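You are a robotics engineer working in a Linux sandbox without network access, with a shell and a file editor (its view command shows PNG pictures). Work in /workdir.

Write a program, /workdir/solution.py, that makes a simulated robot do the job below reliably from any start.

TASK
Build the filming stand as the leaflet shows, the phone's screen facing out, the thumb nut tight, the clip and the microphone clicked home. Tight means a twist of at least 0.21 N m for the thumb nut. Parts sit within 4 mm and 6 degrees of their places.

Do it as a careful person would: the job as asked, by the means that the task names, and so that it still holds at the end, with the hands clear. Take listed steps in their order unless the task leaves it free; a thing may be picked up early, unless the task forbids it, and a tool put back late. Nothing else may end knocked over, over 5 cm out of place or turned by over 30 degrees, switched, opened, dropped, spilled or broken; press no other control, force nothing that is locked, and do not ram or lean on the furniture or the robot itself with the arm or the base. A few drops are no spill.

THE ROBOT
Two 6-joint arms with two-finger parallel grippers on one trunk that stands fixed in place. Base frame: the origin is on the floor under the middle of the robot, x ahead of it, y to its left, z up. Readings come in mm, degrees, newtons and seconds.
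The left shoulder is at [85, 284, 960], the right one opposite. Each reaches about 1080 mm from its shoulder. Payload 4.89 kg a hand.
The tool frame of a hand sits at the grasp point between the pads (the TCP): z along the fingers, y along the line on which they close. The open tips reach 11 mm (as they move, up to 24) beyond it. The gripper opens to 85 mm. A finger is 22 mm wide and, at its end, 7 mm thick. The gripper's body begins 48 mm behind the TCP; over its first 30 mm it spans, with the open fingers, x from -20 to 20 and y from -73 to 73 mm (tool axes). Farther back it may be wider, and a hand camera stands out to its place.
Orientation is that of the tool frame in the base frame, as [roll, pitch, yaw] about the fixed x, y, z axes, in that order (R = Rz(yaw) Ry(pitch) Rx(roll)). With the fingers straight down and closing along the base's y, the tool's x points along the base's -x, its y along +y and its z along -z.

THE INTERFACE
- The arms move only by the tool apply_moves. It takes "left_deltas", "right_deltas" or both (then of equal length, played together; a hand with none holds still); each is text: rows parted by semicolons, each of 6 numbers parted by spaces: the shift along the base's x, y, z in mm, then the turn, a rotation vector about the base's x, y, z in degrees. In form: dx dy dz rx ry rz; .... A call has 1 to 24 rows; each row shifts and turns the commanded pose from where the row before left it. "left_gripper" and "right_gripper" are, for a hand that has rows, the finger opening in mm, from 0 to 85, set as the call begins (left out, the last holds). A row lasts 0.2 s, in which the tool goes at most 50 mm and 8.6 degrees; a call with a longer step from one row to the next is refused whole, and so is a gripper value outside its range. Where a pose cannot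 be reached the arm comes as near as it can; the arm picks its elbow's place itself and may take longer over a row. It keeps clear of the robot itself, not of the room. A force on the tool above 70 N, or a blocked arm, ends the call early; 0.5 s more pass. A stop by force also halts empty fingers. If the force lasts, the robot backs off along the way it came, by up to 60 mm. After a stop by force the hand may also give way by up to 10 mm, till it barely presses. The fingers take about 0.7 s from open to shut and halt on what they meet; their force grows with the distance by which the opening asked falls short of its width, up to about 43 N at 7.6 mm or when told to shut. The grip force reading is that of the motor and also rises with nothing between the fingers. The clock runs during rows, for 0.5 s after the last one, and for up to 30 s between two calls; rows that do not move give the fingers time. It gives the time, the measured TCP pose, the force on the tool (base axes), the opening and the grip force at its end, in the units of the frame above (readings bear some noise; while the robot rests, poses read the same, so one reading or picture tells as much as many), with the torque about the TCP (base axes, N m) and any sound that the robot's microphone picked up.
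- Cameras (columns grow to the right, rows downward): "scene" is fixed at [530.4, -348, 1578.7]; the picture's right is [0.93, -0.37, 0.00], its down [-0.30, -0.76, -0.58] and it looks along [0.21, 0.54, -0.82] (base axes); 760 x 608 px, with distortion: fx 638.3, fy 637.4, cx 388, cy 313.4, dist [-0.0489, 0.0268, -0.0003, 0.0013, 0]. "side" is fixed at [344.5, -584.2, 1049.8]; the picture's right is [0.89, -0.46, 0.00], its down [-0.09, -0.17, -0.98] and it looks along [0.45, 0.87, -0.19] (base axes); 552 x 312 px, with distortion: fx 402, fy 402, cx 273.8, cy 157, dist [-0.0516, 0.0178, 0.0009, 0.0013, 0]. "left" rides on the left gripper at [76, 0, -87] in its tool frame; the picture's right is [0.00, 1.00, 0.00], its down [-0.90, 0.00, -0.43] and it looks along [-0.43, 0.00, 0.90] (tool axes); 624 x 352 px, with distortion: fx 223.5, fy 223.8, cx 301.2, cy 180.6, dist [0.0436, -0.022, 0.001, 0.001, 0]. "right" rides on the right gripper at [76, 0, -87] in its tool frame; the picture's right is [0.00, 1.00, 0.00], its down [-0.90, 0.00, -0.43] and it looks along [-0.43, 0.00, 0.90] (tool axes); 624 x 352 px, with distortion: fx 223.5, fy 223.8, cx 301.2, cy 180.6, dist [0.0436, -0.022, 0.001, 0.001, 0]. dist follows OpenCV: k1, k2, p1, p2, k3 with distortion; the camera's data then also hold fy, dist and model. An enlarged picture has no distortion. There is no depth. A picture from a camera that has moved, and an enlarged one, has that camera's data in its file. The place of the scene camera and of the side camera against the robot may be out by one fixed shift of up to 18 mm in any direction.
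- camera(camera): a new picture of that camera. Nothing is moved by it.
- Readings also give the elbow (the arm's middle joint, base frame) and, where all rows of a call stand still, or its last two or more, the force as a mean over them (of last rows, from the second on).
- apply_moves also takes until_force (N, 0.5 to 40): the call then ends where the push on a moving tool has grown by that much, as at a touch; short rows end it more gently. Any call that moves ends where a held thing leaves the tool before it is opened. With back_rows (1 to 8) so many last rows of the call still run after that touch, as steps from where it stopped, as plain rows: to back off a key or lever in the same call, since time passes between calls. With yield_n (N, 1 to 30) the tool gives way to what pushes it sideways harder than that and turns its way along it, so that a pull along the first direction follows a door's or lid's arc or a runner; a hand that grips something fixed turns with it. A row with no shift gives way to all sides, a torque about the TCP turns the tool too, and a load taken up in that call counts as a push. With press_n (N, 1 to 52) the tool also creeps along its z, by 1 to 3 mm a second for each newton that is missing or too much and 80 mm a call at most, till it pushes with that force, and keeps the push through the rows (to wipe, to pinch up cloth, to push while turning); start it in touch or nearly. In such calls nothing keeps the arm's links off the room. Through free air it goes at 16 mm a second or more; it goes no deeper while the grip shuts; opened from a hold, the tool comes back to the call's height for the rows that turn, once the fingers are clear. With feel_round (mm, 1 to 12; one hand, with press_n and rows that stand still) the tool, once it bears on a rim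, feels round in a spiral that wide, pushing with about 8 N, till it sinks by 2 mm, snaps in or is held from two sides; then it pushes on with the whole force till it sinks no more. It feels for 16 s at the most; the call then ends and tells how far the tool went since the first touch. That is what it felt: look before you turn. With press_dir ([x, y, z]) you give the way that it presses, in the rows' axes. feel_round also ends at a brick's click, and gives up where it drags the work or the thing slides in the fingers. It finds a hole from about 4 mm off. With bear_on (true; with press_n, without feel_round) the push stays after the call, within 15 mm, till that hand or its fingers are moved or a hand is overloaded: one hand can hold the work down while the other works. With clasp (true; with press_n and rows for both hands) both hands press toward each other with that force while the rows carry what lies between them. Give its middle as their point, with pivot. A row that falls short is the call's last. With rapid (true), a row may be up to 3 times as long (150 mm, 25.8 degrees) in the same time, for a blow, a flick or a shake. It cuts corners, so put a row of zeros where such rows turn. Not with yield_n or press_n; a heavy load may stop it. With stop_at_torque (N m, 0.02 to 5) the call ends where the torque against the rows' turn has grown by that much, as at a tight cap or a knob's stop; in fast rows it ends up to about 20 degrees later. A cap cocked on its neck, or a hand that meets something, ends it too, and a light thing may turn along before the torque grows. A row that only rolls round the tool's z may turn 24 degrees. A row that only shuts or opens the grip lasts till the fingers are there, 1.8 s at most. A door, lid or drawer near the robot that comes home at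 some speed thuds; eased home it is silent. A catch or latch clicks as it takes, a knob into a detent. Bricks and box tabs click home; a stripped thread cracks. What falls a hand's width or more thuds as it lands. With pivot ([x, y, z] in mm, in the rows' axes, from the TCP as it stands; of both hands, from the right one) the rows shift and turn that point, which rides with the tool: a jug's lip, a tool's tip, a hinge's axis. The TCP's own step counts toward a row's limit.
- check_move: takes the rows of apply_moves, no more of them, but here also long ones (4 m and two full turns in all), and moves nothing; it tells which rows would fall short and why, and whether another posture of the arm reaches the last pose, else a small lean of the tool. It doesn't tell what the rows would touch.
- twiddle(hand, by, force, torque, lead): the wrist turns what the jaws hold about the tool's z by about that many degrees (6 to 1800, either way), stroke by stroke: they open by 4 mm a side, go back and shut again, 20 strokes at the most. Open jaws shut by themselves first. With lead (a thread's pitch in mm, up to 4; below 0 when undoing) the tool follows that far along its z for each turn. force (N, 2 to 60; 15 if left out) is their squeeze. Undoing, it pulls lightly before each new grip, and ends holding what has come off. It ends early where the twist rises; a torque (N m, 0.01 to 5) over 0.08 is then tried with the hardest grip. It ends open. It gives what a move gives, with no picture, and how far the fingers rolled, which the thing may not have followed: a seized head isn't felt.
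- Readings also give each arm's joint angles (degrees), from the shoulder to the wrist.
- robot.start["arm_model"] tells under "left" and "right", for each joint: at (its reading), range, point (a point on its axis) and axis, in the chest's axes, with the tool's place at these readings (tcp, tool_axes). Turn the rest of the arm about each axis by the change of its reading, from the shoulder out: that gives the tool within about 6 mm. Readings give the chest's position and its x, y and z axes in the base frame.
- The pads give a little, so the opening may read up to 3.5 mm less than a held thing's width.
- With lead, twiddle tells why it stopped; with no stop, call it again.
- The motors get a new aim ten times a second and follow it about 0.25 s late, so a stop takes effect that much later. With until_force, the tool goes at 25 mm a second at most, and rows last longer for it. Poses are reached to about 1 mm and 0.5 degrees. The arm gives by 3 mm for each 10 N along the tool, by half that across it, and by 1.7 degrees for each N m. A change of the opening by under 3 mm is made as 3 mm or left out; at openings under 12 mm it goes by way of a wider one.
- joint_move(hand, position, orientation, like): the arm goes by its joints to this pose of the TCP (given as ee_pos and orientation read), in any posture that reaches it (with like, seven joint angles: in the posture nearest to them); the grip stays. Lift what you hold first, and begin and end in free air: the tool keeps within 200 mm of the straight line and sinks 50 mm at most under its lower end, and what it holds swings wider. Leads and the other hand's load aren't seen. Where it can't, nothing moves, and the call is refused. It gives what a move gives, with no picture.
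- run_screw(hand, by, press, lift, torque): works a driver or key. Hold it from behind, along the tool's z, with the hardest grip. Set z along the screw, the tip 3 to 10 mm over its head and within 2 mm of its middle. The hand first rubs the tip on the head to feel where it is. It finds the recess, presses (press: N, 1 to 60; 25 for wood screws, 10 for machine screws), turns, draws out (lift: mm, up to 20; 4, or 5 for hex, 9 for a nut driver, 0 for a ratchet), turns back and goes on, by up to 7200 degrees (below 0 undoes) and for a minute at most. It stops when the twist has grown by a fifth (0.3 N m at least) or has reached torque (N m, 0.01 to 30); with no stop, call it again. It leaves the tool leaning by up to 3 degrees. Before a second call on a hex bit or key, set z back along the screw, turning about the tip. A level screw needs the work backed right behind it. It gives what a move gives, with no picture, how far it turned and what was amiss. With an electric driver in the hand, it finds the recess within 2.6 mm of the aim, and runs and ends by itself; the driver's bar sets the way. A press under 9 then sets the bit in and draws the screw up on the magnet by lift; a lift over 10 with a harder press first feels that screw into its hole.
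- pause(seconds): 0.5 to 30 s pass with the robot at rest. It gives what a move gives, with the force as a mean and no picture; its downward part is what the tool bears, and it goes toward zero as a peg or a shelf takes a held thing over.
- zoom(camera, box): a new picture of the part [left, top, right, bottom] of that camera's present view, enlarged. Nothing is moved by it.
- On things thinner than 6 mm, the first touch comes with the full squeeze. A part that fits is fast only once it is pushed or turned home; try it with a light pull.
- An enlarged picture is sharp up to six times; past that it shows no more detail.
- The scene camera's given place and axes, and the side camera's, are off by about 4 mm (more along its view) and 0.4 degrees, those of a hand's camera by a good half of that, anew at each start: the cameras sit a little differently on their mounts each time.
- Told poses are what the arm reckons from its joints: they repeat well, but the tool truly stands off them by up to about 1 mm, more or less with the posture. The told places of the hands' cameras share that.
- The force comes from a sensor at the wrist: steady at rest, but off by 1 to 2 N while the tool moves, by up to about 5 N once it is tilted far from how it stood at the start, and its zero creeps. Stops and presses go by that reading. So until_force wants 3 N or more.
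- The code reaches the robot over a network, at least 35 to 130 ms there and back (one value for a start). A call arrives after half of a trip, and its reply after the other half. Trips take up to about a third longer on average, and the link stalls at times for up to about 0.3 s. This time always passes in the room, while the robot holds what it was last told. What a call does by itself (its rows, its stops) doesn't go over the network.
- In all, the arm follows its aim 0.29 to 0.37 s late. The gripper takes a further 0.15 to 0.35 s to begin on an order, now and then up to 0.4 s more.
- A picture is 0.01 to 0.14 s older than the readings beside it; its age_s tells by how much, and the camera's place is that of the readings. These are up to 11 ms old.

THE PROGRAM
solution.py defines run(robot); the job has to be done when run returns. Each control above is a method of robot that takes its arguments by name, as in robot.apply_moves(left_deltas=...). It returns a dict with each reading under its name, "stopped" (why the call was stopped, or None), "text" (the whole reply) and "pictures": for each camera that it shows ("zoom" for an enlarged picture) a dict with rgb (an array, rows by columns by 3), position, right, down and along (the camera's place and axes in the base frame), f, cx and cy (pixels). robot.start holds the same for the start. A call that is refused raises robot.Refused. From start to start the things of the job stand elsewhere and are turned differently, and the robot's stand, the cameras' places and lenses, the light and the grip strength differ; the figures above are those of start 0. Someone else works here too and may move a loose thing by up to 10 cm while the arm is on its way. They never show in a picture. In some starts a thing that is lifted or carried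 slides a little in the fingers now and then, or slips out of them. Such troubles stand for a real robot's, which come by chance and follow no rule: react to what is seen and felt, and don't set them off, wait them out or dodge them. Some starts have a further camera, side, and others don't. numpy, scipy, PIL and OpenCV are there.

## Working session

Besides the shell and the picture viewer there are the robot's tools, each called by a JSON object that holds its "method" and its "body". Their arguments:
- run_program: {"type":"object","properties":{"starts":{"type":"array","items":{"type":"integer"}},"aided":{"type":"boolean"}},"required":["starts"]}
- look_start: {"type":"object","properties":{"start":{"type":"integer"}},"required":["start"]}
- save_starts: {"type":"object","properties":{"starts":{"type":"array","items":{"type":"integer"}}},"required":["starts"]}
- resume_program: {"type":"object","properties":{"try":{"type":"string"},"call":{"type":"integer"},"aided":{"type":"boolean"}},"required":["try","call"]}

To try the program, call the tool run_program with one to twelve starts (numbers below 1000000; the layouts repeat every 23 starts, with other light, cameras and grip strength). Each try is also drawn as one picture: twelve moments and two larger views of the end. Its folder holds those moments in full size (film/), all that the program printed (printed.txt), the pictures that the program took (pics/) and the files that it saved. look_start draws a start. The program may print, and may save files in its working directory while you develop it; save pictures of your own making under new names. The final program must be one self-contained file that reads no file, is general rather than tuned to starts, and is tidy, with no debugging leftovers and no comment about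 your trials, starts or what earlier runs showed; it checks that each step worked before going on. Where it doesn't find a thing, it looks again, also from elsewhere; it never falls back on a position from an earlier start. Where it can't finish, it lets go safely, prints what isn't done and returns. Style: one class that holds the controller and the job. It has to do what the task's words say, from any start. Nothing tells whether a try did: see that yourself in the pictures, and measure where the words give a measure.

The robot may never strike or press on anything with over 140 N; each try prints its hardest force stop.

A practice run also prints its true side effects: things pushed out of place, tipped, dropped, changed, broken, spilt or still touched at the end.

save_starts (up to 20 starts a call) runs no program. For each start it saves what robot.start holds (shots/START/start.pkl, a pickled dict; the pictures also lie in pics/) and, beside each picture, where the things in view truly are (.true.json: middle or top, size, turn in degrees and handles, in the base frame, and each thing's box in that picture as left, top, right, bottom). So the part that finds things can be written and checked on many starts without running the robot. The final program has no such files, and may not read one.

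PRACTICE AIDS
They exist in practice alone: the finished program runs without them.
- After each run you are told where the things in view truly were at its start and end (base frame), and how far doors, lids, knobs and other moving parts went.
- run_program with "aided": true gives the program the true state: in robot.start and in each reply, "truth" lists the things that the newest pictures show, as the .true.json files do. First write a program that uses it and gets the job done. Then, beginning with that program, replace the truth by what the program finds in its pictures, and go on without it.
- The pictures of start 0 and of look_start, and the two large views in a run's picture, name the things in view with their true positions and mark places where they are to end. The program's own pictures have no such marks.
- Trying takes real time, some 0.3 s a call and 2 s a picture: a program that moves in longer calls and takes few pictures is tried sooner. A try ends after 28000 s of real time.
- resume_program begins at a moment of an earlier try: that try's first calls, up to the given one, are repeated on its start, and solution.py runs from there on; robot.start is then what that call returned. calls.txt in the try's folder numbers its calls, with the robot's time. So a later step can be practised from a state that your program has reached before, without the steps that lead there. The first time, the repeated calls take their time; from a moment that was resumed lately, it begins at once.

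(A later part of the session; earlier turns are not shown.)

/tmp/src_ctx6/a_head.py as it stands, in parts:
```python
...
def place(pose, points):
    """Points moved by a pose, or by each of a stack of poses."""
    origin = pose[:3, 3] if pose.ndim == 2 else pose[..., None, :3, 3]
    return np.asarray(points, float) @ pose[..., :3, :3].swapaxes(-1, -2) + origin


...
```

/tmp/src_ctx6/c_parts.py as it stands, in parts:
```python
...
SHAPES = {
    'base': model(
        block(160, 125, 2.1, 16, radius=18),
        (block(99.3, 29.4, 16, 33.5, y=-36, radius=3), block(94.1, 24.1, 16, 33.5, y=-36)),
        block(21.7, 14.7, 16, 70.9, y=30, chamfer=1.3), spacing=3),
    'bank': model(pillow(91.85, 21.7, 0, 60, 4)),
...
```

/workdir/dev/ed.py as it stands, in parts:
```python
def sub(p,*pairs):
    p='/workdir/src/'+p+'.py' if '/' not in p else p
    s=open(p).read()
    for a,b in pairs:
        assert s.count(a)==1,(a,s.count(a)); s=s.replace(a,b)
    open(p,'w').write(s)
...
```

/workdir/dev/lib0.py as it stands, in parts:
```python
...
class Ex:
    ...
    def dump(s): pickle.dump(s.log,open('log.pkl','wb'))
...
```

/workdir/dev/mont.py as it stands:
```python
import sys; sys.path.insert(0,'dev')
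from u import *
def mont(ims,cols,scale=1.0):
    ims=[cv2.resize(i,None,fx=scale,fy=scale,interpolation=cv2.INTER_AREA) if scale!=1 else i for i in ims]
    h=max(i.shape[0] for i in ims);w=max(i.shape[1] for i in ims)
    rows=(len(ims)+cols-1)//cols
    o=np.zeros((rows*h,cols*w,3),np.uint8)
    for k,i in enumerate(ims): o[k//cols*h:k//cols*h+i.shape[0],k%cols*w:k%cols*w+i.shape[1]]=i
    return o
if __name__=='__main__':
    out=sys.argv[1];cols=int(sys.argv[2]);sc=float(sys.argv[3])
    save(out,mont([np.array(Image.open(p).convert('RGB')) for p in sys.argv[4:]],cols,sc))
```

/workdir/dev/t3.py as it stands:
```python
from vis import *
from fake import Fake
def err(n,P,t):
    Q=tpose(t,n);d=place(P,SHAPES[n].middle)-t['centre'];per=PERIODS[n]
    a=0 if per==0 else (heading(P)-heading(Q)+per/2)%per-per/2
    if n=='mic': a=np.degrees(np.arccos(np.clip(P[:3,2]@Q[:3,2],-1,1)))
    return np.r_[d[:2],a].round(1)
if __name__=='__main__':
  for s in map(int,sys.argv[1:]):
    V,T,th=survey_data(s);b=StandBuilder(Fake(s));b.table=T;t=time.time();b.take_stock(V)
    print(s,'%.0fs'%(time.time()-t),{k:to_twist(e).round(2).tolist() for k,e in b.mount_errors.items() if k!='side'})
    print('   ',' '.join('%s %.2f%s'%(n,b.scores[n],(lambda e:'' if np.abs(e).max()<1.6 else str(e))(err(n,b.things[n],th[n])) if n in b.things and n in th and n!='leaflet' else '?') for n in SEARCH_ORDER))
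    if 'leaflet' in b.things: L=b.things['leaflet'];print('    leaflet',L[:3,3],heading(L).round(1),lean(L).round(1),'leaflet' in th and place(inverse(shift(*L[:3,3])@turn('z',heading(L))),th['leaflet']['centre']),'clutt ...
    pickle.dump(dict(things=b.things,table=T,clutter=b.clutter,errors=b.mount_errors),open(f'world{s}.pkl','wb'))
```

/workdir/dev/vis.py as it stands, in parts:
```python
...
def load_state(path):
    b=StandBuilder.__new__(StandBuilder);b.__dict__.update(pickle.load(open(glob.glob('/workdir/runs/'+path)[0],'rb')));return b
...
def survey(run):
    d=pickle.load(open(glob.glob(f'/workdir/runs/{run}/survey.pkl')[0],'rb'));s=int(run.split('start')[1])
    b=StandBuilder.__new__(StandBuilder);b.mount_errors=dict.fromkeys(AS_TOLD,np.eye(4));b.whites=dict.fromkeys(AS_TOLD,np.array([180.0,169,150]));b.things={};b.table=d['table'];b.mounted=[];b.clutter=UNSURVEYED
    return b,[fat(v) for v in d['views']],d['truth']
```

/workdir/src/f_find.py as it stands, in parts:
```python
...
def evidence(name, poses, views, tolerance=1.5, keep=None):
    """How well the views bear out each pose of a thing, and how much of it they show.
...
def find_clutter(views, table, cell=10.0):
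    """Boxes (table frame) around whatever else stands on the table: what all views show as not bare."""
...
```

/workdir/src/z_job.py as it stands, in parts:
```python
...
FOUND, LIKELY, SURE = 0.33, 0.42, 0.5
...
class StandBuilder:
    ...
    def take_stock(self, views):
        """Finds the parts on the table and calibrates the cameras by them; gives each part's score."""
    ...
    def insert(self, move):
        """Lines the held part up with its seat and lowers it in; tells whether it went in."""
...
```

```bash
cd /workdir; cat dev/ed.py; cat > /tmp/e1.py <<'EOF'
import sys; sys.path.insert(0,'dev')
from ed import sub
sub('z_job',("""                if merit > LIKELY and evidence(other, found[None], views, 3.0)[0][0] > score + 0.12:
                    names.add(other)
""","""                if merit > LIKELY and evidence(other, found[None], views, 3.0)[0][0] > score + 0.12:
                    if np.linalg.norm(place(found - pose, SHAPES[other].middle)) > 4:
                        names.add(other)
"""))
EOF
python /tmp/e1.py; grep -n "def place" -A8 src/*.py; cat dev/t32.py; cat dev/t9.py; cat src/e_arm.py; cat dev/vis.py
```

```text
def sub(p,*pairs):
    p='/workdir/src/'+p+'.py' if '/' not in p else p
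    s=open(p).read()
    for a,b in pairs:
        assert s.count(a)==1,(a,s.count(a)); s=s.replace(a,b)
    open(p,'w').write(s)
def swap(p,start,end,new):
    p='/workdir/src/'+p+'.py';s=open(p).read()
    i=s.index(start);j=s.index(end,i);open(p,'w').write(s[:i]+new+s[j:])
src/a_head.py:43:def place(pose, points):
src/a_head.py-44-    """Points moved by a pose, or by each of a stack of poses."""
src/a_head.py-45-    origin = pose[:3, 3] if pose.ndim == 2 else pose[..., None, :3, 3]
src/a_head.py-46-    return np.asarray(points, float) @ pose[..., :3, :3].swapaxes(-1, -2) + origin
src/a_head.py-47-
src/a_head.py-48-
src/a_head.py-49-def from_twist(twist):
src/a_head.py-50-    """Pose (or stack of poses) from a shift and a rotation vector."""
src/a_head.py-51-    return frame(Rotation.from_rotvec(twist[..., 3:], degrees=True).as_matrix(), twist[..., :3])
from vis import *
import re
for r in sorted(glob.glob('/workdir/runs/019*')+glob.glob('/workdir/runs/02*')):
    L=open(r+'/log.txt').read();S=sorted(glob.glob(r+'/state_bank_*'))
    if not S: continue
    b=load_state(S[0].split('runs/')[1]);m=re.search(r'move_base.*\n(.*\n)*?.*fit\d+ base',L)
    f=[g for p in sorted(glob.glob(r+'/fit00[1-9].pkl')) for g in pickle.load(open(p,'rb'))['guesses'] if g['name']=='base']
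    d=to_twist(inverse(f[0]['pose'])@b.things['base'])
    costs=[]
    for n in SEATS:
        later,seat=b.layout_before(n,b.things);costs.append(seat_options(n,seat,later).cost.min())
    print(r[-11:],'moved %3.0f mm %4.0f deg'%(np.hypot(*d[:2]),d[5]),b.things['base'][:2,3].round(),np.round(costs,1),flush=True)
from t7 import *
for s in map(int,sys.argv[1:]):
    b,th=world(s);t=time.time();o=[]
    c=b.choose_site()
    if c:
        for n in c[1]: m=b.next_move(n,c[0]);b.things[n]=m.spot;o.append('clear '+n)
        m=b.base_move(c[0],b.things)[0];o.append('BASE %s %s %.0f'%(m.hand,(m.spot-b.things['base'])[:2,3].round(),(heading(m.spot)-heading(b.things['base'])+180)%360-180));b.things['base']=m.spot
    o.append('%.1f'%b.site_cost(b.things,{name: pick_options(name, b.things[name], b.obstacles(without(b.things, name))).cost for name in SEATS}))
    o.append('%.0fs'%(time.time()-t))
    def do(n,early):
        for k in range(4):
            m=b.next_move(n)
            if m is None: o.append(n+' NONE');break
            if m.spot is None:
                if not early: o.append('%s %s %d/%d'%(n,m.hand[0],180-lean(b.things[n]@m.take)+.5,180-lean(b.seat_of(n)@m.leave)+.5))
                break
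            o.append('[%s %s %d>%s%d]'%(n,m.hand[0],180-lean(b.things[n]@m.take)+.5,m.spot[:2,3].round().astype(int),lean(m.spot)));b.things[n]=m.spot
    for n in SEATS:
        if n=='bar':
            for p in list(SEATS)[3:]:
                if p not in SLOTS: do(p,True)
        do(n,False);b.things[n]=b.seat_of(n);b.mounted.append(n)
    print(s,'%.0fs'%(time.time()-t),'; '.join(o),flush=True)


# ---------------------------------------------------------------- the arms
# The right arm is described; the left one is its mirror image.

HANDS = ('left', 'right')
OTHER = {'left': 'right', 'right': 'left'}
SIDE = {'left': np.diag([1.0, -1, 1, 1]), 'right': np.eye(4)}
ARM_FOOT = np.array([60.0, -420, 960])
JOINT_RANGE = np.array([[-150, -60, 10, -55, 22, -168], [150, 100, 157, 262, 158, 168]])
FLANGE = frame([[-1, 0, 0], [0, 0, 1], [0, 1, 0]], (0, 0, 0))
DOWN = turn('y', 180)
HAND_CAMERA = shift(76, 0, -87) @ turn('y', -25.5) @ turn('z', 90)


def link_frames(joints):
    """Frames of the right arm's upper arm, forearm, two wrist links and tool."""
    q = np.moveaxis(np.asarray(joints, float), -1, 0)
    upper = shift(*ARM_FOOT) @ turn('z', q[0]) @ turn('y', q[1])
    fore = upper @ shift(z=425) @ turn('y', q[2])
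    wrist = fore @ shift(0, 134, 392) @ turn('y', -q[3])
    neck = wrist @ shift(100) @ turn('x', -q[4]) @ FLANGE
    return upper, fore, wrist, neck, neck @ turn('z', q[5]) @ shift(z=242)


def tool_pose(hand, joints):
    return SIDE[hand] @ link_frames(joints)[-1] @ SIDE[hand]


def joints_for(hand, poses):
    """Joint angles of the elbow-up posture; NaN where a pose is out of the arm's range."""
    poses = SIDE[hand] @ poses @ SIDE[hand]
    wrist = poses[..., :3, 3] - 242 * poses[..., :3, 2] - ARM_FOOT
    radius = np.hypot(wrist[..., 0], wrist[..., 1])
    pan = np.degrees(np.arctan2(wrist[..., 1], wrist[..., 0]) - np.arcsin(134 / radius.clip(135)))
    local = turn('z', -pan) @ poses
    yaw = np.degrees(np.arccos(local[..., 1, 2].clip(-1, 1)))
    pitch = np.degrees(np.arctan2(-local[..., 0, 2], -local[..., 2, 2]))
    roll = heading(inverse(turn('y', pitch) @ turn('x', -yaw) @ FLANGE) @ local)
    out = np.sqrt((radius ** 2 - 134 ** 2).clip(0)) - 100 * np.cos(np.radians(pitch))
    up = wrist[..., 2] + 100 * np.sin(np.radians(pitch))
    bend = np.arccos(((out ** 2 + up ** 2 - 425 ** 2 - 392 ** 2) / (2 * 425 * 392)).clip(-1, 1))
    lift = np.degrees(np.arctan2(out, up) - np.arctan2(392 * np.sin(bend), 425 + 392 * np.cos(bend)))
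    joints = np.stack([pan, lift, np.degrees(bend), lift + np.degrees(bend) - pitch, yaw, roll], -1)
    valid = ((joints > JOINT_RANGE[0]) & (joints < JOINT_RANGE[1])).all(-1) & (radius > 200)
    return np.where(valid[..., None], joints, np.nan)


def beads(start, end, radius, count):
    """Rows of (x, y, z, radius): balls along a line."""
    return np.c_[np.linspace(start, end, count), np.full(count, radius)]


LINK_BALLS = (
    np.vstack([beads((0, 0, 0), (0, 160, 0), 66, 3), beads((0, 138, 70), (0, 138, 360), 52, 6),
               beads((0, 160, 425), (0, -5, 425), 66, 4)]),
    np.vstack([beads((0, 7, 70), (0, 7, 340), 46, 6), beads((0, -24, 392), (0, 70, 392), 45, 4)]),
    beads((-28, 0, 0), (50, 0, 0), 45, 3),
    beads((0, 0, -26), (0, 0, 130), 42, 7))


def tip_reach(width):
    """How far the fingertips reach beyond the tool's origin at an opening."""
    return 24.2 - 57.3 + np.sqrt(57.3 ** 2 - (width / 2 - 5.5) ** 2)


def hand_balls(width):
    """Balls that fill the fingers, their links and the camera, in the tool's frame."""
    y, tip = width / 2, tip_reach(width)
    knuckle = (55 + 7 * width / 85, -63 - 24 * width / 85)
    finger = [beads((-7.6, y + 3.5, tip - 3.5), (7.6, y + 3.5, tip - 3.5), 3.5, 4),
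              beads((-6, y + 10, tip - 10), (6, y + 10, tip - 10), 4, 3)]
    for x in (-1, 1):
        finger += [beads((7.6 * x, y + 3.5, tip - 11), (7.6 * x, y + 3.5, tip - 34), 3.5, 4),
                   beads((4 * x, y + 7.5, tip - 19), (4 * x, y + 7.5, tip - 31), 7, 2),
                   beads((6 * x, y + 15, tip - 46), (6 * x, y + 25, tip - 50), 8, 2),
                   beads((4 * x, y + 27, tip - 60), (4 * x, *knuckle), 9, 3),
                   beads((12 * x, y + 7.7, tip - 44), (12 * x, 13, -77), 7.5, 5)]
    finger = np.vstack(finger)
    return np.vstack([finger, finger * [1, -1, 1, 1], beads((0, -24, -76), (0, 24, -76), 21, 2),
                      beads((0, -10, -64), (0, 10, -64), 17, 2), beads((14, -13, -57), (14, 13, -57), 7, 3),
                      beads((-42, -7, -95), (-42, 7, -95), 20, 2),
                      [[52, 0, -110, 12], [80, 0, -96, 24]]])


def arm_balls(hand, joints, tool_balls):
    """Centres (per posture) and radii of the balls of a whole arm, the tool's coming last."""
    groups = (*LINK_BALLS, tool_balls * [1, SIDE[hand][1, 1], 1, 1])
    centres = [place(link, balls[:, :3]) for link, balls in zip(link_frames(joints), groups)]
    return np.concatenate(centres, -2) * np.diag(SIDE[hand])[:3], np.vstack(groups)[:, 3]
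import sys; sys.path.insert(0,'/workdir/dev')
import glob, pickle, time, numpy as np, cv2
from u import save, truth, SHORT
from mont import mont
np.set_printoptions(precision=2,suppress=True,linewidth=170)
for _f in sorted(glob.glob('/workdir/src/[a-z]_*.py')):
    exec(compile(open(_f).read(),_f,'exec'))
def told(z): return frame(np.c_[z['right'],z['down'],z['along']],z['position'])
def toolof(z,h=None):
    h=h or z['cam'];r=z['read']
    return frame(Rotation.from_euler('xyz',r[h+'_orientation'],degrees=True).as_matrix(),r[h+'_ee_pos'])
def tpose(t,n=None):
    if n=='mic' and t['tilt']>45: return shift(*t['centre'])@turn('z',t['yaw'])@turn('y',95)@shift(0,0,-42)
    return shift(*t['centre'][:2],t['foot_top_z'][0])@turn('z',t['yaw'])
def draw(view,name,pose,up=1,im=None,col=(0,255,0),gain=1.0,crop=False,err=np.eye(4)):
    shape=SHAPES[name];pose=view.camera@inverse(view.camera@err)@pose
    if im is None: im=cv2.resize((255*(view.rgb/255.)**gain).astype(np.uint8),None,fx=up,fy=up,interpolation=cv2.INTER_CUBIC)
    i=visible(shape,place(inverse(pose),view.camera[:3,3]))
    P=place(pose,shape.point[i]);keep=unblocked(P,view.camera[:3,3],without(view.things,name))&in_sight(view,P)
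    uv=(project(view,P[keep])[0]+0.5)*up-0.5
    for u in uv.clip(-1e4,1e4): cv2.circle(im,tuple((u*16).astype(int)),11,col,-1,cv2.LINE_AA,4)
    if crop and len(uv):
        a=(uv.min(0)-15).clip(0).astype(int);b=(uv.max(0)+15).astype(int);im=im[a[1]:b[1],a[0]:b[0]]
    return im
def pack(ims,W=1900):
    rows=[[]];w=0
    for i in ims:
        if w+i.shape[1]>W and rows[-1]: rows.append([]);w=0
        rows[-1].append(i);w+=i.shape[1]
    H=sum(max(i.shape[0] for i in r) for r in rows);o=np.zeros((H,max(sum(i.shape[1] for i in r) for r in rows),3),np.uint8);y=0
    for r in rows:
        x=0
        for i in r: o[y:y+i.shape[0],x:x+i.shape[1]]=i;x+=i.shape[1]
        y+=max(i.shape[0] for i in r)
    return o
def slim(v): return dict(source=v.source,rgb=v.rgb,camera=v.camera,f=v.f,centre=v.centre,cover=v.cover.clip(0,6e4).astype(np.uint16),things=v.things)
def fat(d):
    v=make_view(d['source'],dict(rgb=d['rgb'],f=d['f'],cx=d['centre'][0],cy=d['centre'][1]),d['camera'],np.zeros((0,3)),np.zeros(0),d['things']);v.cover=d['cover'].astype(np.float32);return v
def survey_data(s):
    d=pickle.load(open(sorted(glob.glob(f'/workdir/runs/*_start{s}/survey.pkl'))[-1],'rb'))
    for v in d['views']:
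        c=v['cover'];c[:22]=0;c[-12:]=0;c[:,:14]=0;c[:,-32:]=0
    return [fat(v) for v in d['views']],d['table'],d['truth']
def load_state(path):
    b=StandBuilder.__new__(StandBuilder);b.__dict__.update(pickle.load(open(glob.glob('/workdir/runs/'+path)[0],'rb')));return b
def load_fit(path):
    d=pickle.load(open(path,'rb'));V=[fat(v) for v in d['views']]
    for v,w in zip(V,d['views']): v.white=w['white']
    d['views']=V;return d
def guesses_of(d): return [guess(g['name'],g['pose'],g['spread'],[d['views'][i] for i in g['views']],g['pivot']) for g in d['guesses']]
def survey(run):
    d=pickle.load(open(glob.glob(f'/workdir/runs/{run}/survey.pkl')[0],'rb'));s=int(run.split('start')[1])
    b=StandBuilder.__new__(StandBuilder);b.mount_errors=dict.fromkeys(AS_TOLD,np.eye(4));b.whites=dict.fromkeys(AS_TOLD,np.array([180.0,169,150]));b.things={};b.table=d['table'];b.mounted=[];b.clutter=UNSURVEYED
    return b,[fat(v) for v in d['views']],d['truth']
```

```bash
cd /workdir; cat dev/hooks.py; cat dev/make.py; cat dev/odd.sh dev/flow.sh dev/lg.sh; cat dev/t16.py
```

```text
# ================================================================ development hooks
import pickle, time, os, traceback, inspect
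np.set_printoptions(precision=1, suppress=True, linewidth=200)
SHORT = {'filming stand base': 'base', 'power bank': 'bank', 'stand pole': 'pole', 'cross bar': 'bar', 'thumb nut': 'nut',
         'phone cradle': 'cradle', 'phone': 'phone', 'phone clip': 'clip', 'video light': 'light', 'light battery': 'battery',
         'warm filter': 'filter', 'microphone': 'mic', 'foam windscreen': 'foam'}
LOG = open('log.txt', 'w'); T0 = time.time(); G = SimpleNamespace(depth=0, n=0, b=None, pic=0)
def log(*a): print('%4d %4.0f %4.0f ' % (G.n, time.time() - T0, G.b.reading['time']) + ' ' * G.depth + ' '.join(map(str, a)), file=LOG, flush=True)
class Spy:
    def __init__(s, r): s.r = r; s.start = r.start; s.truth = {}; s.Refused = r.Refused
    def __getattr__(s, k):
        def f(**a):
            o = getattr(s.r, k)(**a); G.n += 1
            for t in o.get('truth') or []: s.truth[SHORT.get(t['name'], t['name'])] = dict(t, call=G.n)
            keep = [l for l in o['text'].split('\n') if l and not l.startswith(('left_', 'right_', 'time', 'chest', 'truth', 'right joints', 'left joints', 'hardest', 'stops so', 'stopped'))]
            if k != 'zoom' and o['stopped']: keep.append(o['stopped'].replace('the force on the tool changed by as much as was asked', 'touch'))
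            if keep and k != 'zoom': log('>>', k, inspect.stack()[3].function, ' | '.join(keep)[:300])
            return o
        return f
def draw(view, name, pose, im, col, err):
    shape = SHAPES[name]; pose = view.camera @ inverse(view.camera @ err) @ pose
    P = place(pose, shape.point[visible(shape, place(inverse(pose), view.camera[:3, 3]))])
    for u in project(view, P[unblocked(P, view.camera[:3, 3], without(view.things, name)) & in_sight(view, P)])[0].clip(-1e4, 1e4):
        cv2.circle(im, tuple((u * 16).astype(int)), 11, col, -1, cv2.LINE_AA, 4)
def slim(v): return dict(source=v.source, rgb=v.rgb, camera=v.camera, f=v.f, centre=v.centre, cover=v.cover.clip(0, 6e4).astype(np.uint16), things=dict(v.things), white=v.white)
def error(name, pose, age=5):
    t = G.b.robot.truth.get(name)
    if not t or t['call'] < G.n - age: return ''
    d = place(pose, SHAPES[name].middle) - t['centre']; per = PERIODS[name] or 1e-9
    return 'err %s yaw %.1f tilt %.1f/%s' % (d, (heading(pose) - t['yaw'] + per / 2) % per - per / 2, lean(pose), t['tilt'])
_fit = fit
def fit(guesses, mounts=None, reach=2.5):
    errors = _fit(guesses, mounts, reach)
    who = inspect.stack()[1].function
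    if who in ('locate', 'gauge', 'offset'):
        G.pic += 1; ims = []; views = []
        for item in guesses:
            old = (G.b.known()[item.name] if item.name in G.b.known() else item.first)
            log('fit%d' % G.pic, item.name, ''.join(v.source[0] for v in item.views), 'sup %.2f/%d' % (item.support, item.seen), to_twist(inverse(item.pivot) @ item.pose @ inverse(old) @ item.pivot), 'RIVAL' * (not np.allclose(old, item.first, atol=1e-3)), error(item.name, item.pose))
            views += [v for v in item.views if not any(v is w for w in views)]
        for v in views:
            im = (255 * (v.rgb / 255.) ** 0.75).astype(np.uint8)
            for item, col in zip(guesses, ((0, 255, 0), (255, 0, 255))):
                if any(v is w for w in item.views): draw(v, item.name, item.pose, im, col, errors[v.source])
            ims.append(cv2.resize(im, (624, 352)) if im.shape[0] < 400 else cv2.resize(im, (440, 352)))
        if ims: cv2.imwrite('fit%03d.jpg' % G.pic, np.hstack(ims)[..., ::-1])
        pickle.dump(dict(views=[slim(v) for v in views], mounts=mounts, reach=reach, truth=dict(G.b.robot.truth),
                         guesses=[dict(name=g.name, pose=g.first, spread=g.spread, pivot=g.pivot, views=[[v is w for w in views].index(True) for v in g.views]) for g in guesses]), open('fit%03d.pkl' % G.pic, 'wb'))
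    return errors
_search = StandBuilder.search
def search(self, name, views, *a, **k):
    pose, score = _search(self, name, views, *a, **k); who = inspect.stack()[1].function
    if who in ('sightings', 'confirm'):
        G.pic += 1; log('search%d' % G.pic, who, name, '%.2f' % score, '' if pose is None else (pose[:3, 3], error(name, pose, 30)), self.robot.truth.get(name, {}).get('centre'))
        pickle.dump(dict(views=[slim(v) for v in views], name=name, a=a, k=k, truth=dict(self.robot.truth), table=self.table, things=self.things, clutter=[] if self.clutter is UNSURVEYED else self.clutter), open('search%03d.pkl' % G.pic, 'wb'))
    if who == 'displaced' and pose is not None:
        e = evidence(name, np.array([self.things[name], pose]), views, 3.0)[0]
        log('check', name, 'old %.2f new %.2f merit %.2f d %.0f' % (*e, score, np.linalg.norm(place(pose, SHAPES[name].middle) - place(self.things[name], SHAPES[name].middle))))
    if who == 'find': G.scores = getattr(G, 'scores', {}); G.scores[name] = G.scores.get(name, []) + [score]
    return pose, score
StandBuilder.search = search
_stock = StandBuilder.take_stock
def take_stock(self, views):
    pickle.dump(dict(views=[slim(v) for v in views], table=self.table, truth=dict(self.robot.truth)), open('survey.pkl', 'wb'))
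    r = _stock(self, views); log('stock', ' '.join(n + ' ' + '>'.join('%.2f' % x for x in v) for n, v in G.scores.items()))
    for n, p in self.things.items():
        t = self.robot.truth.get(n)
        if t and n != 'leaflet' and np.linalg.norm(place(p, SHAPES[n].middle) - t['centre']) > 4: log('WRONG', n, error(n, p, 99))
    return r
StandBuilder.take_stock = take_stock
def brief(x):
    if isinstance(x, SimpleNamespace) and hasattr(x, 'take'): return '<%s %s #%d %s>' % (x.name, x.hand, x.index, 'seat' if x.spot is None else x.spot[:2, 3])
    if isinstance(x, np.ndarray): return str(x[:3, 3] if x.shape == (4, 4) else x if x.size < 7 else '..')
    if isinstance(x, (list, tuple)): return '[%d]' % len(x) if len(x) > 2 or not all(np.isscalar(v) or isinstance(v, np.ndarray) for v in x) else ' '.join(map(brief, x))
    if isinstance(x, dict): return '{}'
    return '%.2f' % x if isinstance(x, float) else str(x)
def wrap(name, mode):
    inner = getattr(StandBuilder, name)
    def outer(self, *a, **k):
        if name == 'bring' and not k:
            pickle.dump({k: v for k, v in self.__dict__.items() if k not in ('robot', 'reading')}, open('state_%s_%d.pkl' % (a[0], G.n), 'wb'))
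        before = mode == 1 and not k.get('early')
        if before: log(name, *map(brief, a))
        G.depth += before
        try: r = inner(self, *a, **k)
        finally: G.depth -= before
        hand = self.held.hand if self.held else None
        extra = 'F %s w %.1f/%.0f' % (self.force(hand) - self.free, self.width(hand), self.reading[hand + '_finger_force']) if hand and name in ('lower', 'pick_up') else ''
        bad = r is not None and isinstance(r, (bool, np.bool_)) and not r
        if mode == 0 or bad or extra: log('FAIL' * bad, name, *([] if before or name == 'lower' else map(brief, a[:1])), '->', brief(r), extra)
        return r
    setattr(StandBuilder, name, outer)
for _n in ('carry', 'put_down', 'put_back', 'look_for', 'make_room', 'move_base', 'orient', 'shove', 'press_down', 'tighten_again', 'bring', 'give_up'): wrap(_n, 1)
for _n in ('lower', 'tighten', 'offset', 'choose_site'): wrap(_n, 0)
for _n in ('pick_up', 'put_on', 'park', 'go_and_watch', 'locate', 'reach', 'travel', 'can_leave', 'come_over', 'insert', 'secure', 'gauge'): wrap(_n, 2)
_ease = StandBuilder.ease
def ease(self, hand):
    f = self.force(hand) - self.free
    if np.linalg.norm(f) > 4: log('ease', f, 'h %.1f' % self.height_over(self.seat_of(self.held.name)) if self.held and self.held.name in SEATS else '')
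    _ease(self, hand)
StandBuilder.ease = ease
_pick = StandBuilder.pick_up
def pick_up(self, move):
    ok = _pick(self, move); G.dropped = getattr(G, 'dropped', set())
    if ok and move.name in G.drops and move.name not in G.dropped and self.holding():
        G.dropped.add(move.name); rng = np.random.default_rng(G.n); T = self.tool(move.hand)
        way = unit((place(SIDE[move.hand], ARM_FOOT) - T[:3, 3]) * [1, 1, 0]) * 30 + [0, 0, 80]
        self.line(move.hand, shift(*way) @ T); self.line(move.hand, apply_step(self.tool(move.hand), np.r_[0, 0, 0, rng.normal(0, 9, 3)]))
        self.rows(move.hand, np.tile(np.r_[rng.normal(0, 8, 2), 10, 0, 0, 0], (3, 1)), **{move.hand + '_gripper': min(85.0, move.width + 14)})
        self.grip(move.hand, SOFT_GRIPS.get(move.name, 0)); self.slipped = True; log('INJECTED DROP', move.name)
    return ok
StandBuilder.pick_up = pick_up
_bring = StandBuilder.bring
def bring(self, name, early=False):
    if not G.drops: return _bring(self, name, **({'early': True} if early else {}))
    if SEATS[name][0] not in ('base', *self.mounted) and not early: return
    try: _bring(self, name, **({'early': True} if early else {}))
    except RuntimeError as e: log('Error gave up', e); G.depth = 0
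StandBuilder.bring = bring
def verdict(b):
    T = b.robot.truth; out = []
    if 'base' not in T: return
    base = shift(*T['base']['centre'][:2], TABLE_HEIGHT) @ turn('z', T['base']['yaw']); P = {'base': base}
    for n, (p, s, _) in SEATS.items():
        P[n] = P[p] @ s
        if n in T: out.append('%s %.0f' % (n, np.linalg.norm(place(P[n], SHAPES[n].middle) - T[n]['centre'])))
    log('VERDICT', ' '.join(out))
def run(robot):
    b = G.b = StandBuilder.__new__(StandBuilder); spy = Spy(robot)
    key = int(abs(robot.start['right_ee_pos'][0]) * 10 + abs(robot.start['left_ee_pos'][1]) * 10 + robot.start['pictures']['scene']['f'] * 10)
    G.drops = DROPS[key % len(DROPS)] if DROPS else (); b.reading = robot.start; log('drops', G.drops)
    try:
        if RESUME:
            b.__init__(spy); b.__dict__.update(pickle.load(open(RESUME, 'rb'))); b.reading = robot.pause(seconds=0.5); G.n = int(RESUME[:-4].split('_')[-1]) + 1
            for name in SEATS:
                if name not in b.mounted:
                    b.bring(name)
                    if name == UNTIL: break
        else:
            b.__init__(spy); b.run()
        if spy.truth: b.view('scene', [(0, 0, 1, 1)]); verdict(b)
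    except Exception: traceback.print_exc(file=LOG); print(traceback.format_exc()[-600:])
    print('mounted', len(b.mounted), 'calls', G.n, 'real %.0f' % (time.time() - T0), 'cpu %.0f' % time.process_time()); LOG.close()
import glob,sys,os
s=''.join(open(f).read() for f in sorted(glob.glob('/workdir/src/[a-z]_*.py')))
if sys.argv[1]!='final':
    s+='\nRESUME=%r;UNTIL=%r\n'%(sys.argv[2] if len(sys.argv)>2 else None,sys.argv[3] if len(sys.argv)>3 else None)+'DROPS=%s\n'%os.environ.get('DROPS','()')+open('/workdir/dev/hooks.py').read()
open('/workdir/solution.py','w').write(s);compile(s,'s','exec')
#!/bin/bash
# anomalies of runs
for d in "$@"; do for r in runs/$d*; do echo "== $r"; grep -E "FAIL (carry|gauge|secure|insert|locate|pick)|INJECT|shove|WRONG|look_for|search|put_back|press_down|again|VERDICT|Error|left the|heard: [^s]|move_base|choose_site -> \[|carry.*\[|sup 0\.[0-3]|blocked|above 70" $r/log.txt | sed -e 's/; the commanded pose.*//' -e 's/apply_moves //' | cut -c1-150; done; done
#!/bin/bash
# flow of a run: flow.sh run [from_call [to_call]]
awk -v a=${2:-0} -v b=${3:-99999} '$1>=a && $1<=b' runs/$1/log.txt | grep -E "bring|INJECT|look_for|search|FAIL (gauge|secure|insert|pick|can_leave|put_down|go_and|park)|Error|orient|shove|put_back|  carry|offset|left the|press_down|again|VERDICT|WRONG|move_base" | sed -e 's/; the commanded pose.*//' -e 's/array//' -e 's/  */ /g' | cut -c1-${W:-135}
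#!/bin/bash
awk -v a=$2 -v b=$3 '$1>=a && $1<=b' /workdir/runs/$1/log.txt | sed -e 's/; the commanded pose.*//' -e 's/^ *\([0-9]*\) *[0-9]* *[0-9]* /\1 /' -e 's/  */ /g' -e 's/array//' -e 's/apply_moves //' | cut -c1-${W:-170}
from vis import *
import resource
_s=StandBuilder.search
def s(self,name,*a,**k):
    r=_s(self,name,*a,**k);S.setdefault(name,[]).append(r[1]);return r
StandBuilder.search=s
for run in sys.argv[1:]:
    b,V,T=survey(run);S={};t=time.time();b.take_stock(V);T={SHORT.get(k,k):v for k,v in T.items()};T['rest']=T.get('slotted wooden rest',T.get('rest'))
    o=[]
    for n in SEARCH_ORDER[1:]:
        e=np.linalg.norm(place(b.things[n],SHAPES[n].middle)-T[n]['centre']) if n in b.things and T.get(n) else -1
        if e>2.8 or e<0 or min(S[n])<0.55: o.append('%s %s e%.0f'%(n,'>'.join('%.2f'%x for x in S[n]),e))
    print(run,'%.0fs'%(time.time()-t),resource.getrusage(0).ru_maxrss//1000,'; '.join(o),flush=True)
```

```bash
cd /workdir; cat src/g_plan.py; cat dev/t7.py | head -30; ls runs/*/survey.pkl
```

```text
# ---------------------------------------------------------------- keeping clear

def fixtures(*limits):
    return [obstacle(rounded_box(wall(*box))[None]) for box in limits]


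TRUNK = fixtures(((-110, 210), (-550, 550), (0, 800)), ((-70, 130), (-80, 80), (800, 1900)))
# In the table's frame: its top, the walls behind and beside it, and room for door fittings.
ROOM = fixtures(((-700, 700), (-370, 400), (-700, 0)), ((-2000, 2000), (360, 900), (-700, 2000)),
                ((-1300, -686), (-2500, 900), (-700, 2000)), ((-1300, -620), (-2500, -480), (100, 420)))
UNSURVEYED = fixtures(((-700, 700), (-355, 400), (0, 150)), ((-700, 700), (-60, 400), (0, 280)))
LINK_MARGIN, SHOULDER_MARGIN = 12.0, 50.0
LINK_COUNT = sum(map(len, LINK_BALLS))


def arm_gap(hand, joints, tool_balls, things):
    """Least gap, per posture, between an arm and the things or its own upper links."""
    centres, radii = arm_balls(hand, joints, tool_balls)
    upper, outer = len(LINK_BALLS[0]) + len(LINK_BALLS[1]) - 4, np.r_[LINK_COUNT - 2, LINK_COUNT - 1, -1]
    own = (np.linalg.norm(centres[..., outer, None, :] - centres[..., None, :upper, :], axis=-1)
           - radii[outer, None] - radii[:upper] - SHOULDER_MARGIN * (np.arange(upper) < 3)).min((-1, -2))
    return np.minimum.reduce([
        own, clearance(centres[..., :LINK_COUNT, :], radii[:LINK_COUNT] + LINK_MARGIN, things),
        clearance(centres[..., LINK_COUNT:, :], radii[LINK_COUNT:], things)])


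def arm_obstacle(hand, joints, margin=15.0):
    """An arm in one or more postures as a thing to keep clear of."""
    coarse = np.array([[0, -42, -25, 38], [0, 42, -25, 38], [0, -35, -70, 38], [0, 35, -70, 38], [75, 0, -96, 32]])
    centres, radii = arm_balls(hand, np.atleast_2d(joints), coarse)
    radii = np.tile(radii + margin, len(centres))[:, None]
    return obstacle(np.c_[centres.reshape(-1, 3), np.tile(radii, 4)]), np.eye(4)


def strain(joints):
    """Cost of postures near the ends of the arm's range."""
    slack = np.minimum((joints - JOINT_RANGE[0]) / [20, 20, 25, 20, 30, 30],
                       (JOINT_RANGE[1] - joints) / [20, 20, 6, 20, 30, 30])
    return np.nan_to_num(((1 - slack).clip(0) ** 2 + 3 * (1 - 2.5 * slack).clip(0) ** 2).sum(-1), nan=np.inf)


def stretch(joints):
    """Cost of postures that leave too little reach to make up for a part that sits askew in the fingers."""
    spare = 212 * (np.cos(np.radians(JOINT_RANGE[0, 2])) - np.cos(np.radians(joints[..., 2])))
    return np.nan_to_num(10 * (1 - spare / 32).clip(0) ** 2)


def subdivide(hand, postures, step=12.0):
    """Postures along straight lines in joint space, the tool moving about a step (mm) between them."""
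    path = [postures[0]]
    for start, end in zip(postures, postures[1:]):
        tools = tool_pose(hand, np.linspace(start, end, 6))
        length = np.linalg.norm(np.diff(tools[:, :3, 3], axis=0), axis=1).sum()
        path += list(np.linspace(start, end, int((length + 3 * np.abs(end - start).max()) / step) + 2)[1:])


def raised(hand, joints, tool_balls, height, inward):
    """The posture with the tool lifted till all of it is over a height, and drawn toward the arm."""
    tool = tool_pose(hand, joints)
    rise = max(0.0, height - (place(tool, tool_balls[:, :3])[:, 2] - tool_balls[:, 3]).min())
    way = unit(place(SIDE[hand], ARM_FOOT)[:2] - tool[:2, 3])
    pulls = np.arange(inward, inward + 300, 15.0)
    postures = joints_for(hand, shift(*(pulls * way[:, None]), rise) @ tool)
    postures = postures[~np.isnan(postures[:, 0])]
    return postures[0] if len(postures) else joints


def plan_path(hand, start, goal, tool_balls, things, height, margin=15.0):
    """Postures that lead from start to goal clear of the things, travelling over a height; or None."""
    ends = arm_gap(hand, np.array([start, goal]), tool_balls, things)

    def free(postures, to_goal=True, from_start=True):
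        path = subdivide(hand, postures)
        steps = np.arange(len(path))
        needed = np.full(len(path), margin)
        if from_start:
            needed = np.minimum(needed, ends[0] - 1 + 0.5 * steps)
        if to_goal:
            needed = np.minimum(needed, ends[1] - 1 + 0.5 * steps[::-1])
        return (arm_gap(hand, path, tool_balls, things) >= needed).all()

    if np.linalg.norm(np.diff(tool_pose(hand, np.array([start, goal]))[:, :3, 3], axis=0)) < 120 and free([start, goal]):
        return subdivide(hand, [start, goal])
    lifts = list(product((0, 70, 140, 230), (0, 100, 220)))
    leaving = [raised(hand, start, tool_balls, height + more, inward) for more, inward in lifts]
    coming = [raised(hand, goal, tool_balls, height + more, inward) for more, inward in lifts]
    for first, last in zip(leaving, coming):
        if free([start, first, last, goal]):
            return subdivide(hand, [start, first, last, goal])
    leaving = [via for via in leaving if free([start, via], to_goal=False)] + [start]
    coming = [via for via in coming if free([via, goal], from_start=False)] + [goal]
    chance = np.random.default_rng(0)
    for attempt in range(250):
        first, last = leaving[chance.integers(len(leaving))], coming[chance.integers(len(coming))]
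        middle = first + chance.random(6) * (last - first) + chance.normal(0, attempt / 10, 6)
        route = [start, first, middle.clip(JOINT_RANGE[0] + 1, JOINT_RANGE[1] - 1), last, goal]
        if arm_gap(hand, route[2], tool_balls, things) >= margin and free(route):
            return subdivide(hand, route)
    return None


def thin_out(poses):
    """Leaves so many of a dense list of poses that each step fits into a row; starts and ends gently."""
    steps = np.array([pose_step(start, end) for start, end in zip(poses, poses[1:])])
    rows = np.maximum(np.linalg.norm(steps[:, :3], axis=1) / 36, np.linalg.norm(steps[:, 3:], axis=1) / 7.5)
    done = np.cumsum(rows)
    rows *= 1 + np.exp(-done) + np.exp(done - done[-1])
    done = np.r_[0, np.cumsum(rows + 1e-6)]
    places = np.interp(np.linspace(0, done[-1], int(done[-1]) + 2)[1:], done, np.arange(len(done)))
    index = places.astype(int).clip(None, len(steps) - 1)
    return [apply_step(poses[i], steps[i] * (at - i)) for i, at in zip(index, places)]


def past_balls(points, eye, centres, radii):
    """Which points no ball hides from the eye."""
    outside = np.linalg.norm(centres - eye, axis=1) > radii
    centres, radii = centres[outside], radii[outside]
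    rays, lengths = unit(points - eye), np.linalg.norm(points - eye, axis=1)
    along = (rays @ (centres - eye).T).clip(0, lengths[:, None])
    return (np.linalg.norm(eye + along[..., None] * rays[:, None] - centres, axis=-1) > radii).all(1)


def viewpoints(hand, target, distances, elevations):
    """Postures in which the hand's camera looks at a point, and the camera's poses."""
    far, high, around, roll = np.array(
        list(product(distances, elevations, range(0, 360, 15), (0, 45, -45, 90, -90, 180))), float).T
    cameras = (shift(*target) @ turn('z', around) @ turn('x', -90 - high) @ shift(z=-far)
               @ turn('z', roll) @ turn('x', -8))
    joints = joints_for(hand, cameras @ inverse(HAND_CAMERA))
    valid = ~np.isnan(joints[:, 0])
    return joints[valid], cameras[valid]


def both_sides(eyes, target):
    """Some eyes and those opposite them, from where a target shows much the same outline."""
    return [target + (eye - target) * [side, side, 1] for eye in eyes for side in (1, -1)]


def parking_postures(hand):
    """Postures with the tool hanging down beside or before the shoulder."""
    x, y, z = np.array(list(product((200, 300, 400, 500), (-150, -300, -450, -600, -750), (1050, 1170, 1290))), float).T
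    joints = joints_for(hand, SIDE[hand] @ shift(x, y, z) @ DOWN @ SIDE[hand])
    return joints[~np.isnan(joints[:, 0])]
from t3 import *
def world(s):
    V,T,th=None,None,pickle.load(open(sorted(glob.glob(f'/workdir/runs/*_start{s}/survey.pkl'))[-1],'rb'))['truth']
    b=StandBuilder(Fake(s));w=pickle.load(open(f'world{s}.pkl','rb'));b.table=w['table'];b.things=w['things'];b.clutter=w['clutter']
    for n in('bar','phone'):
        if n=='bar' or abs(err(n,b.things[n],th[n])[2])>90: b.things[n]=tpose(th[n])
    return b,th
if __name__=='__main__':
  print({n:len(g.pose) for n,g in GRIPS.items()},{n:len(r) for n,r in RESTING.items()})
  for s in map(int,sys.argv[1:]):
    b,th=world(s);o=[];t=time.time()
    for n,(p,seat,d) in SEATS.items():
        P=b.things.pop(n);Q=b.things[p]@seat;W=b.obstacles()
        c0=grip_costs(n,P,45,W)[0];c1=seat_costs(n,Q,W)[0];c=c0+c1
        k=np.unravel_index(c.argmin(),c.shape)
        o.append('%s %s%.1f'%(n,'LR'[k[0]],c.min())+('' if c.min()<4 else '(%.1f %.1f|%.1f %.1f)'%(*c0.min(1),*c1.min(1))))
        b.things[n]=Q
    print(s,'%.0fs'%(time.time()-t),'; '.join(o),flush=True)
runs/015_start0/survey.pkl
runs/015_start1/survey.pkl
runs/015_start10/survey.pkl
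runs/015_start11/survey.pkl
runs/015_start2/survey.pkl
runs/015_start3/survey.pkl
runs/015_start4/survey.pkl
runs/015_start5/survey.pkl
runs/015_start6/survey.pkl
runs/015_start7/survey.pkl
runs/015_start8/survey.pkl
runs/015_start9/survey.pkl
runs/019_start0/survey.pkl
runs/019_start1/survey.pkl
runs/019_start2/survey.pkl
runs/019_start3/survey.pkl
runs/020_start10/survey.pkl
runs/020_start11/survey.pkl
runs/020_start3/survey.pkl
runs/020_start4/survey.pkl
runs/020_start5/survey.pkl
runs/020_start6/survey.pkl
runs/020_start8/survey.pkl
runs/020_start9/survey.pkl
runs/021_start10/survey.pkl
runs/021_start4/survey.pkl
runs/021_start5/survey.pkl
runs/021_start6/survey.pkl
runs/021_start8/survey.pkl
runs/021_start9/survey.pkl
runs/022_start23/survey.pkl
runs/022_start24/survey.pkl
runs/022_start25/survey.pkl
runs/022_start26/survey.pkl
runs/022_start33/survey.pkl
runs/023_start12/survey.pkl
runs/023_start13/survey.pkl
runs/023_start14/survey.pkl
runs/023_start15/survey.pkl
runs/023_start16/survey.pkl
runs/023_start17/survey.pkl
```

```bash
cd /workdir/dev; cat > t33.py <<'EOF'
# builds w2_<layout>.pkl from a run's survey
from vis import *
for run in sys.argv[1:]:
    b,V,T=survey(run);t=time.time();sc=b.take_stock(V);b.clutter=find_clutter(V,b.table)
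    s=load_state(run+'/state_bank_*')
    d={n:np.linalg.norm(place(b.things[n]-s.things[n],SHAPES[n].middle)) for n in b.things if n in s.things}
    for n in ('phone','rest'): b.things[n]=s.things[n]
    pickle.dump(dict(table=b.table,things=b.things,clutter=b.clutter),open('w2_%d.pkl'%(int(run.split('start')[1])%23),'wb'))
    print(run,'%.0fs'%(time.time()-t),'min %.2f'%min(sc.values()),{n:round(v) for n,v in d.items() if v>3},flush=True)
EOF
export OMP_NUM_THREADS=1; (python t33.py 023_start12 023_start13 023_start14 023_start15 023_start16 023_start17 022_start23 022_start24 022_start25 > /tmp/a.txt 2>&1 &  python t33.py 022_start26 021_start4 021_start5 021_start6 021_start8 021_start9 022_start33 020_start11 > /tmp/b.txt 2>&1; wait); cat /tmp/a.txt /tmp/b.txt; ls ../runs | grep start7
```

```text
Still running in the background as job /tmp/bash_jobs.1000/dcfc1b4de819 (pid 8807).
```

```bash
cat /tmp/bash_jobs.1000/dcfc1b4de819/rc 2>/dev/null; cat /tmp/a.txt /tmp/b.txt; ps aux | grep t33 | head; ls /workdir/dev/w2_*; ls /workdir/runs | grep start7; grep -n "found - pose" /workdir/src/z_job.py
```

```text
0
023_start12 77s min 0.50 {'base': 10}
023_start13 76s min 0.53 {}
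023_start14 66s min 0.47 {'base': 41}
023_start15 61s min 0.56 {'base': 41}
023_start16 68s min 0.54 {'base': 40}
023_start17 65s min 0.57 {'base': 22}
022_start23 72s min 0.58 {'leaflet': 9, 'base': 14}
022_start24 56s min 0.61 {}
022_start25 49s min 0.55 {}
022_start26 77s min 0.53 {'base': 20}
021_start4 64s min 0.47 {'filter': 10}
021_start5 59s min 0.58 {'base': 14}
021_start6 67s min 0.47 {}
021_start8 60s min 0.60 {'base': 61}
021_start9 61s min 0.57 {}
022_start33 53s min 0.44 {}
020_start11 58s min 0.52 {'base': 45}
agent     8840  0.0  0.0   4320  2652 ?        S    21:12   0:00 grep t33
/workdir/dev/w2_0.pkl
/workdir/dev/w2_1.pkl
/workdir/dev/w2_10.pkl
/workdir/dev/w2_11.pkl
/workdir/dev/w2_12.pkl
/workdir/dev/w2_13.pkl
/workdir/dev/w2_14.pkl
/workdir/dev/w2_15.pkl
/workdir/dev/w2_16.pkl
/workdir/dev/w2_17.pkl
/workdir/dev/w2_2.pkl
/workdir/dev/w2_3.pkl
/workdir/dev/w2_4.pkl
/workdir/dev/w2_5.pkl
/workdir/dev/w2_6.pkl
/workdir/dev/w2_8.pkl
/workdir/dev/w2_9.pkl
015_start7
016_start7
017_start7
018_start7
401:                    if np.linalg.norm(place(found - pose, SHAPES[other].middle)) > 4:
```

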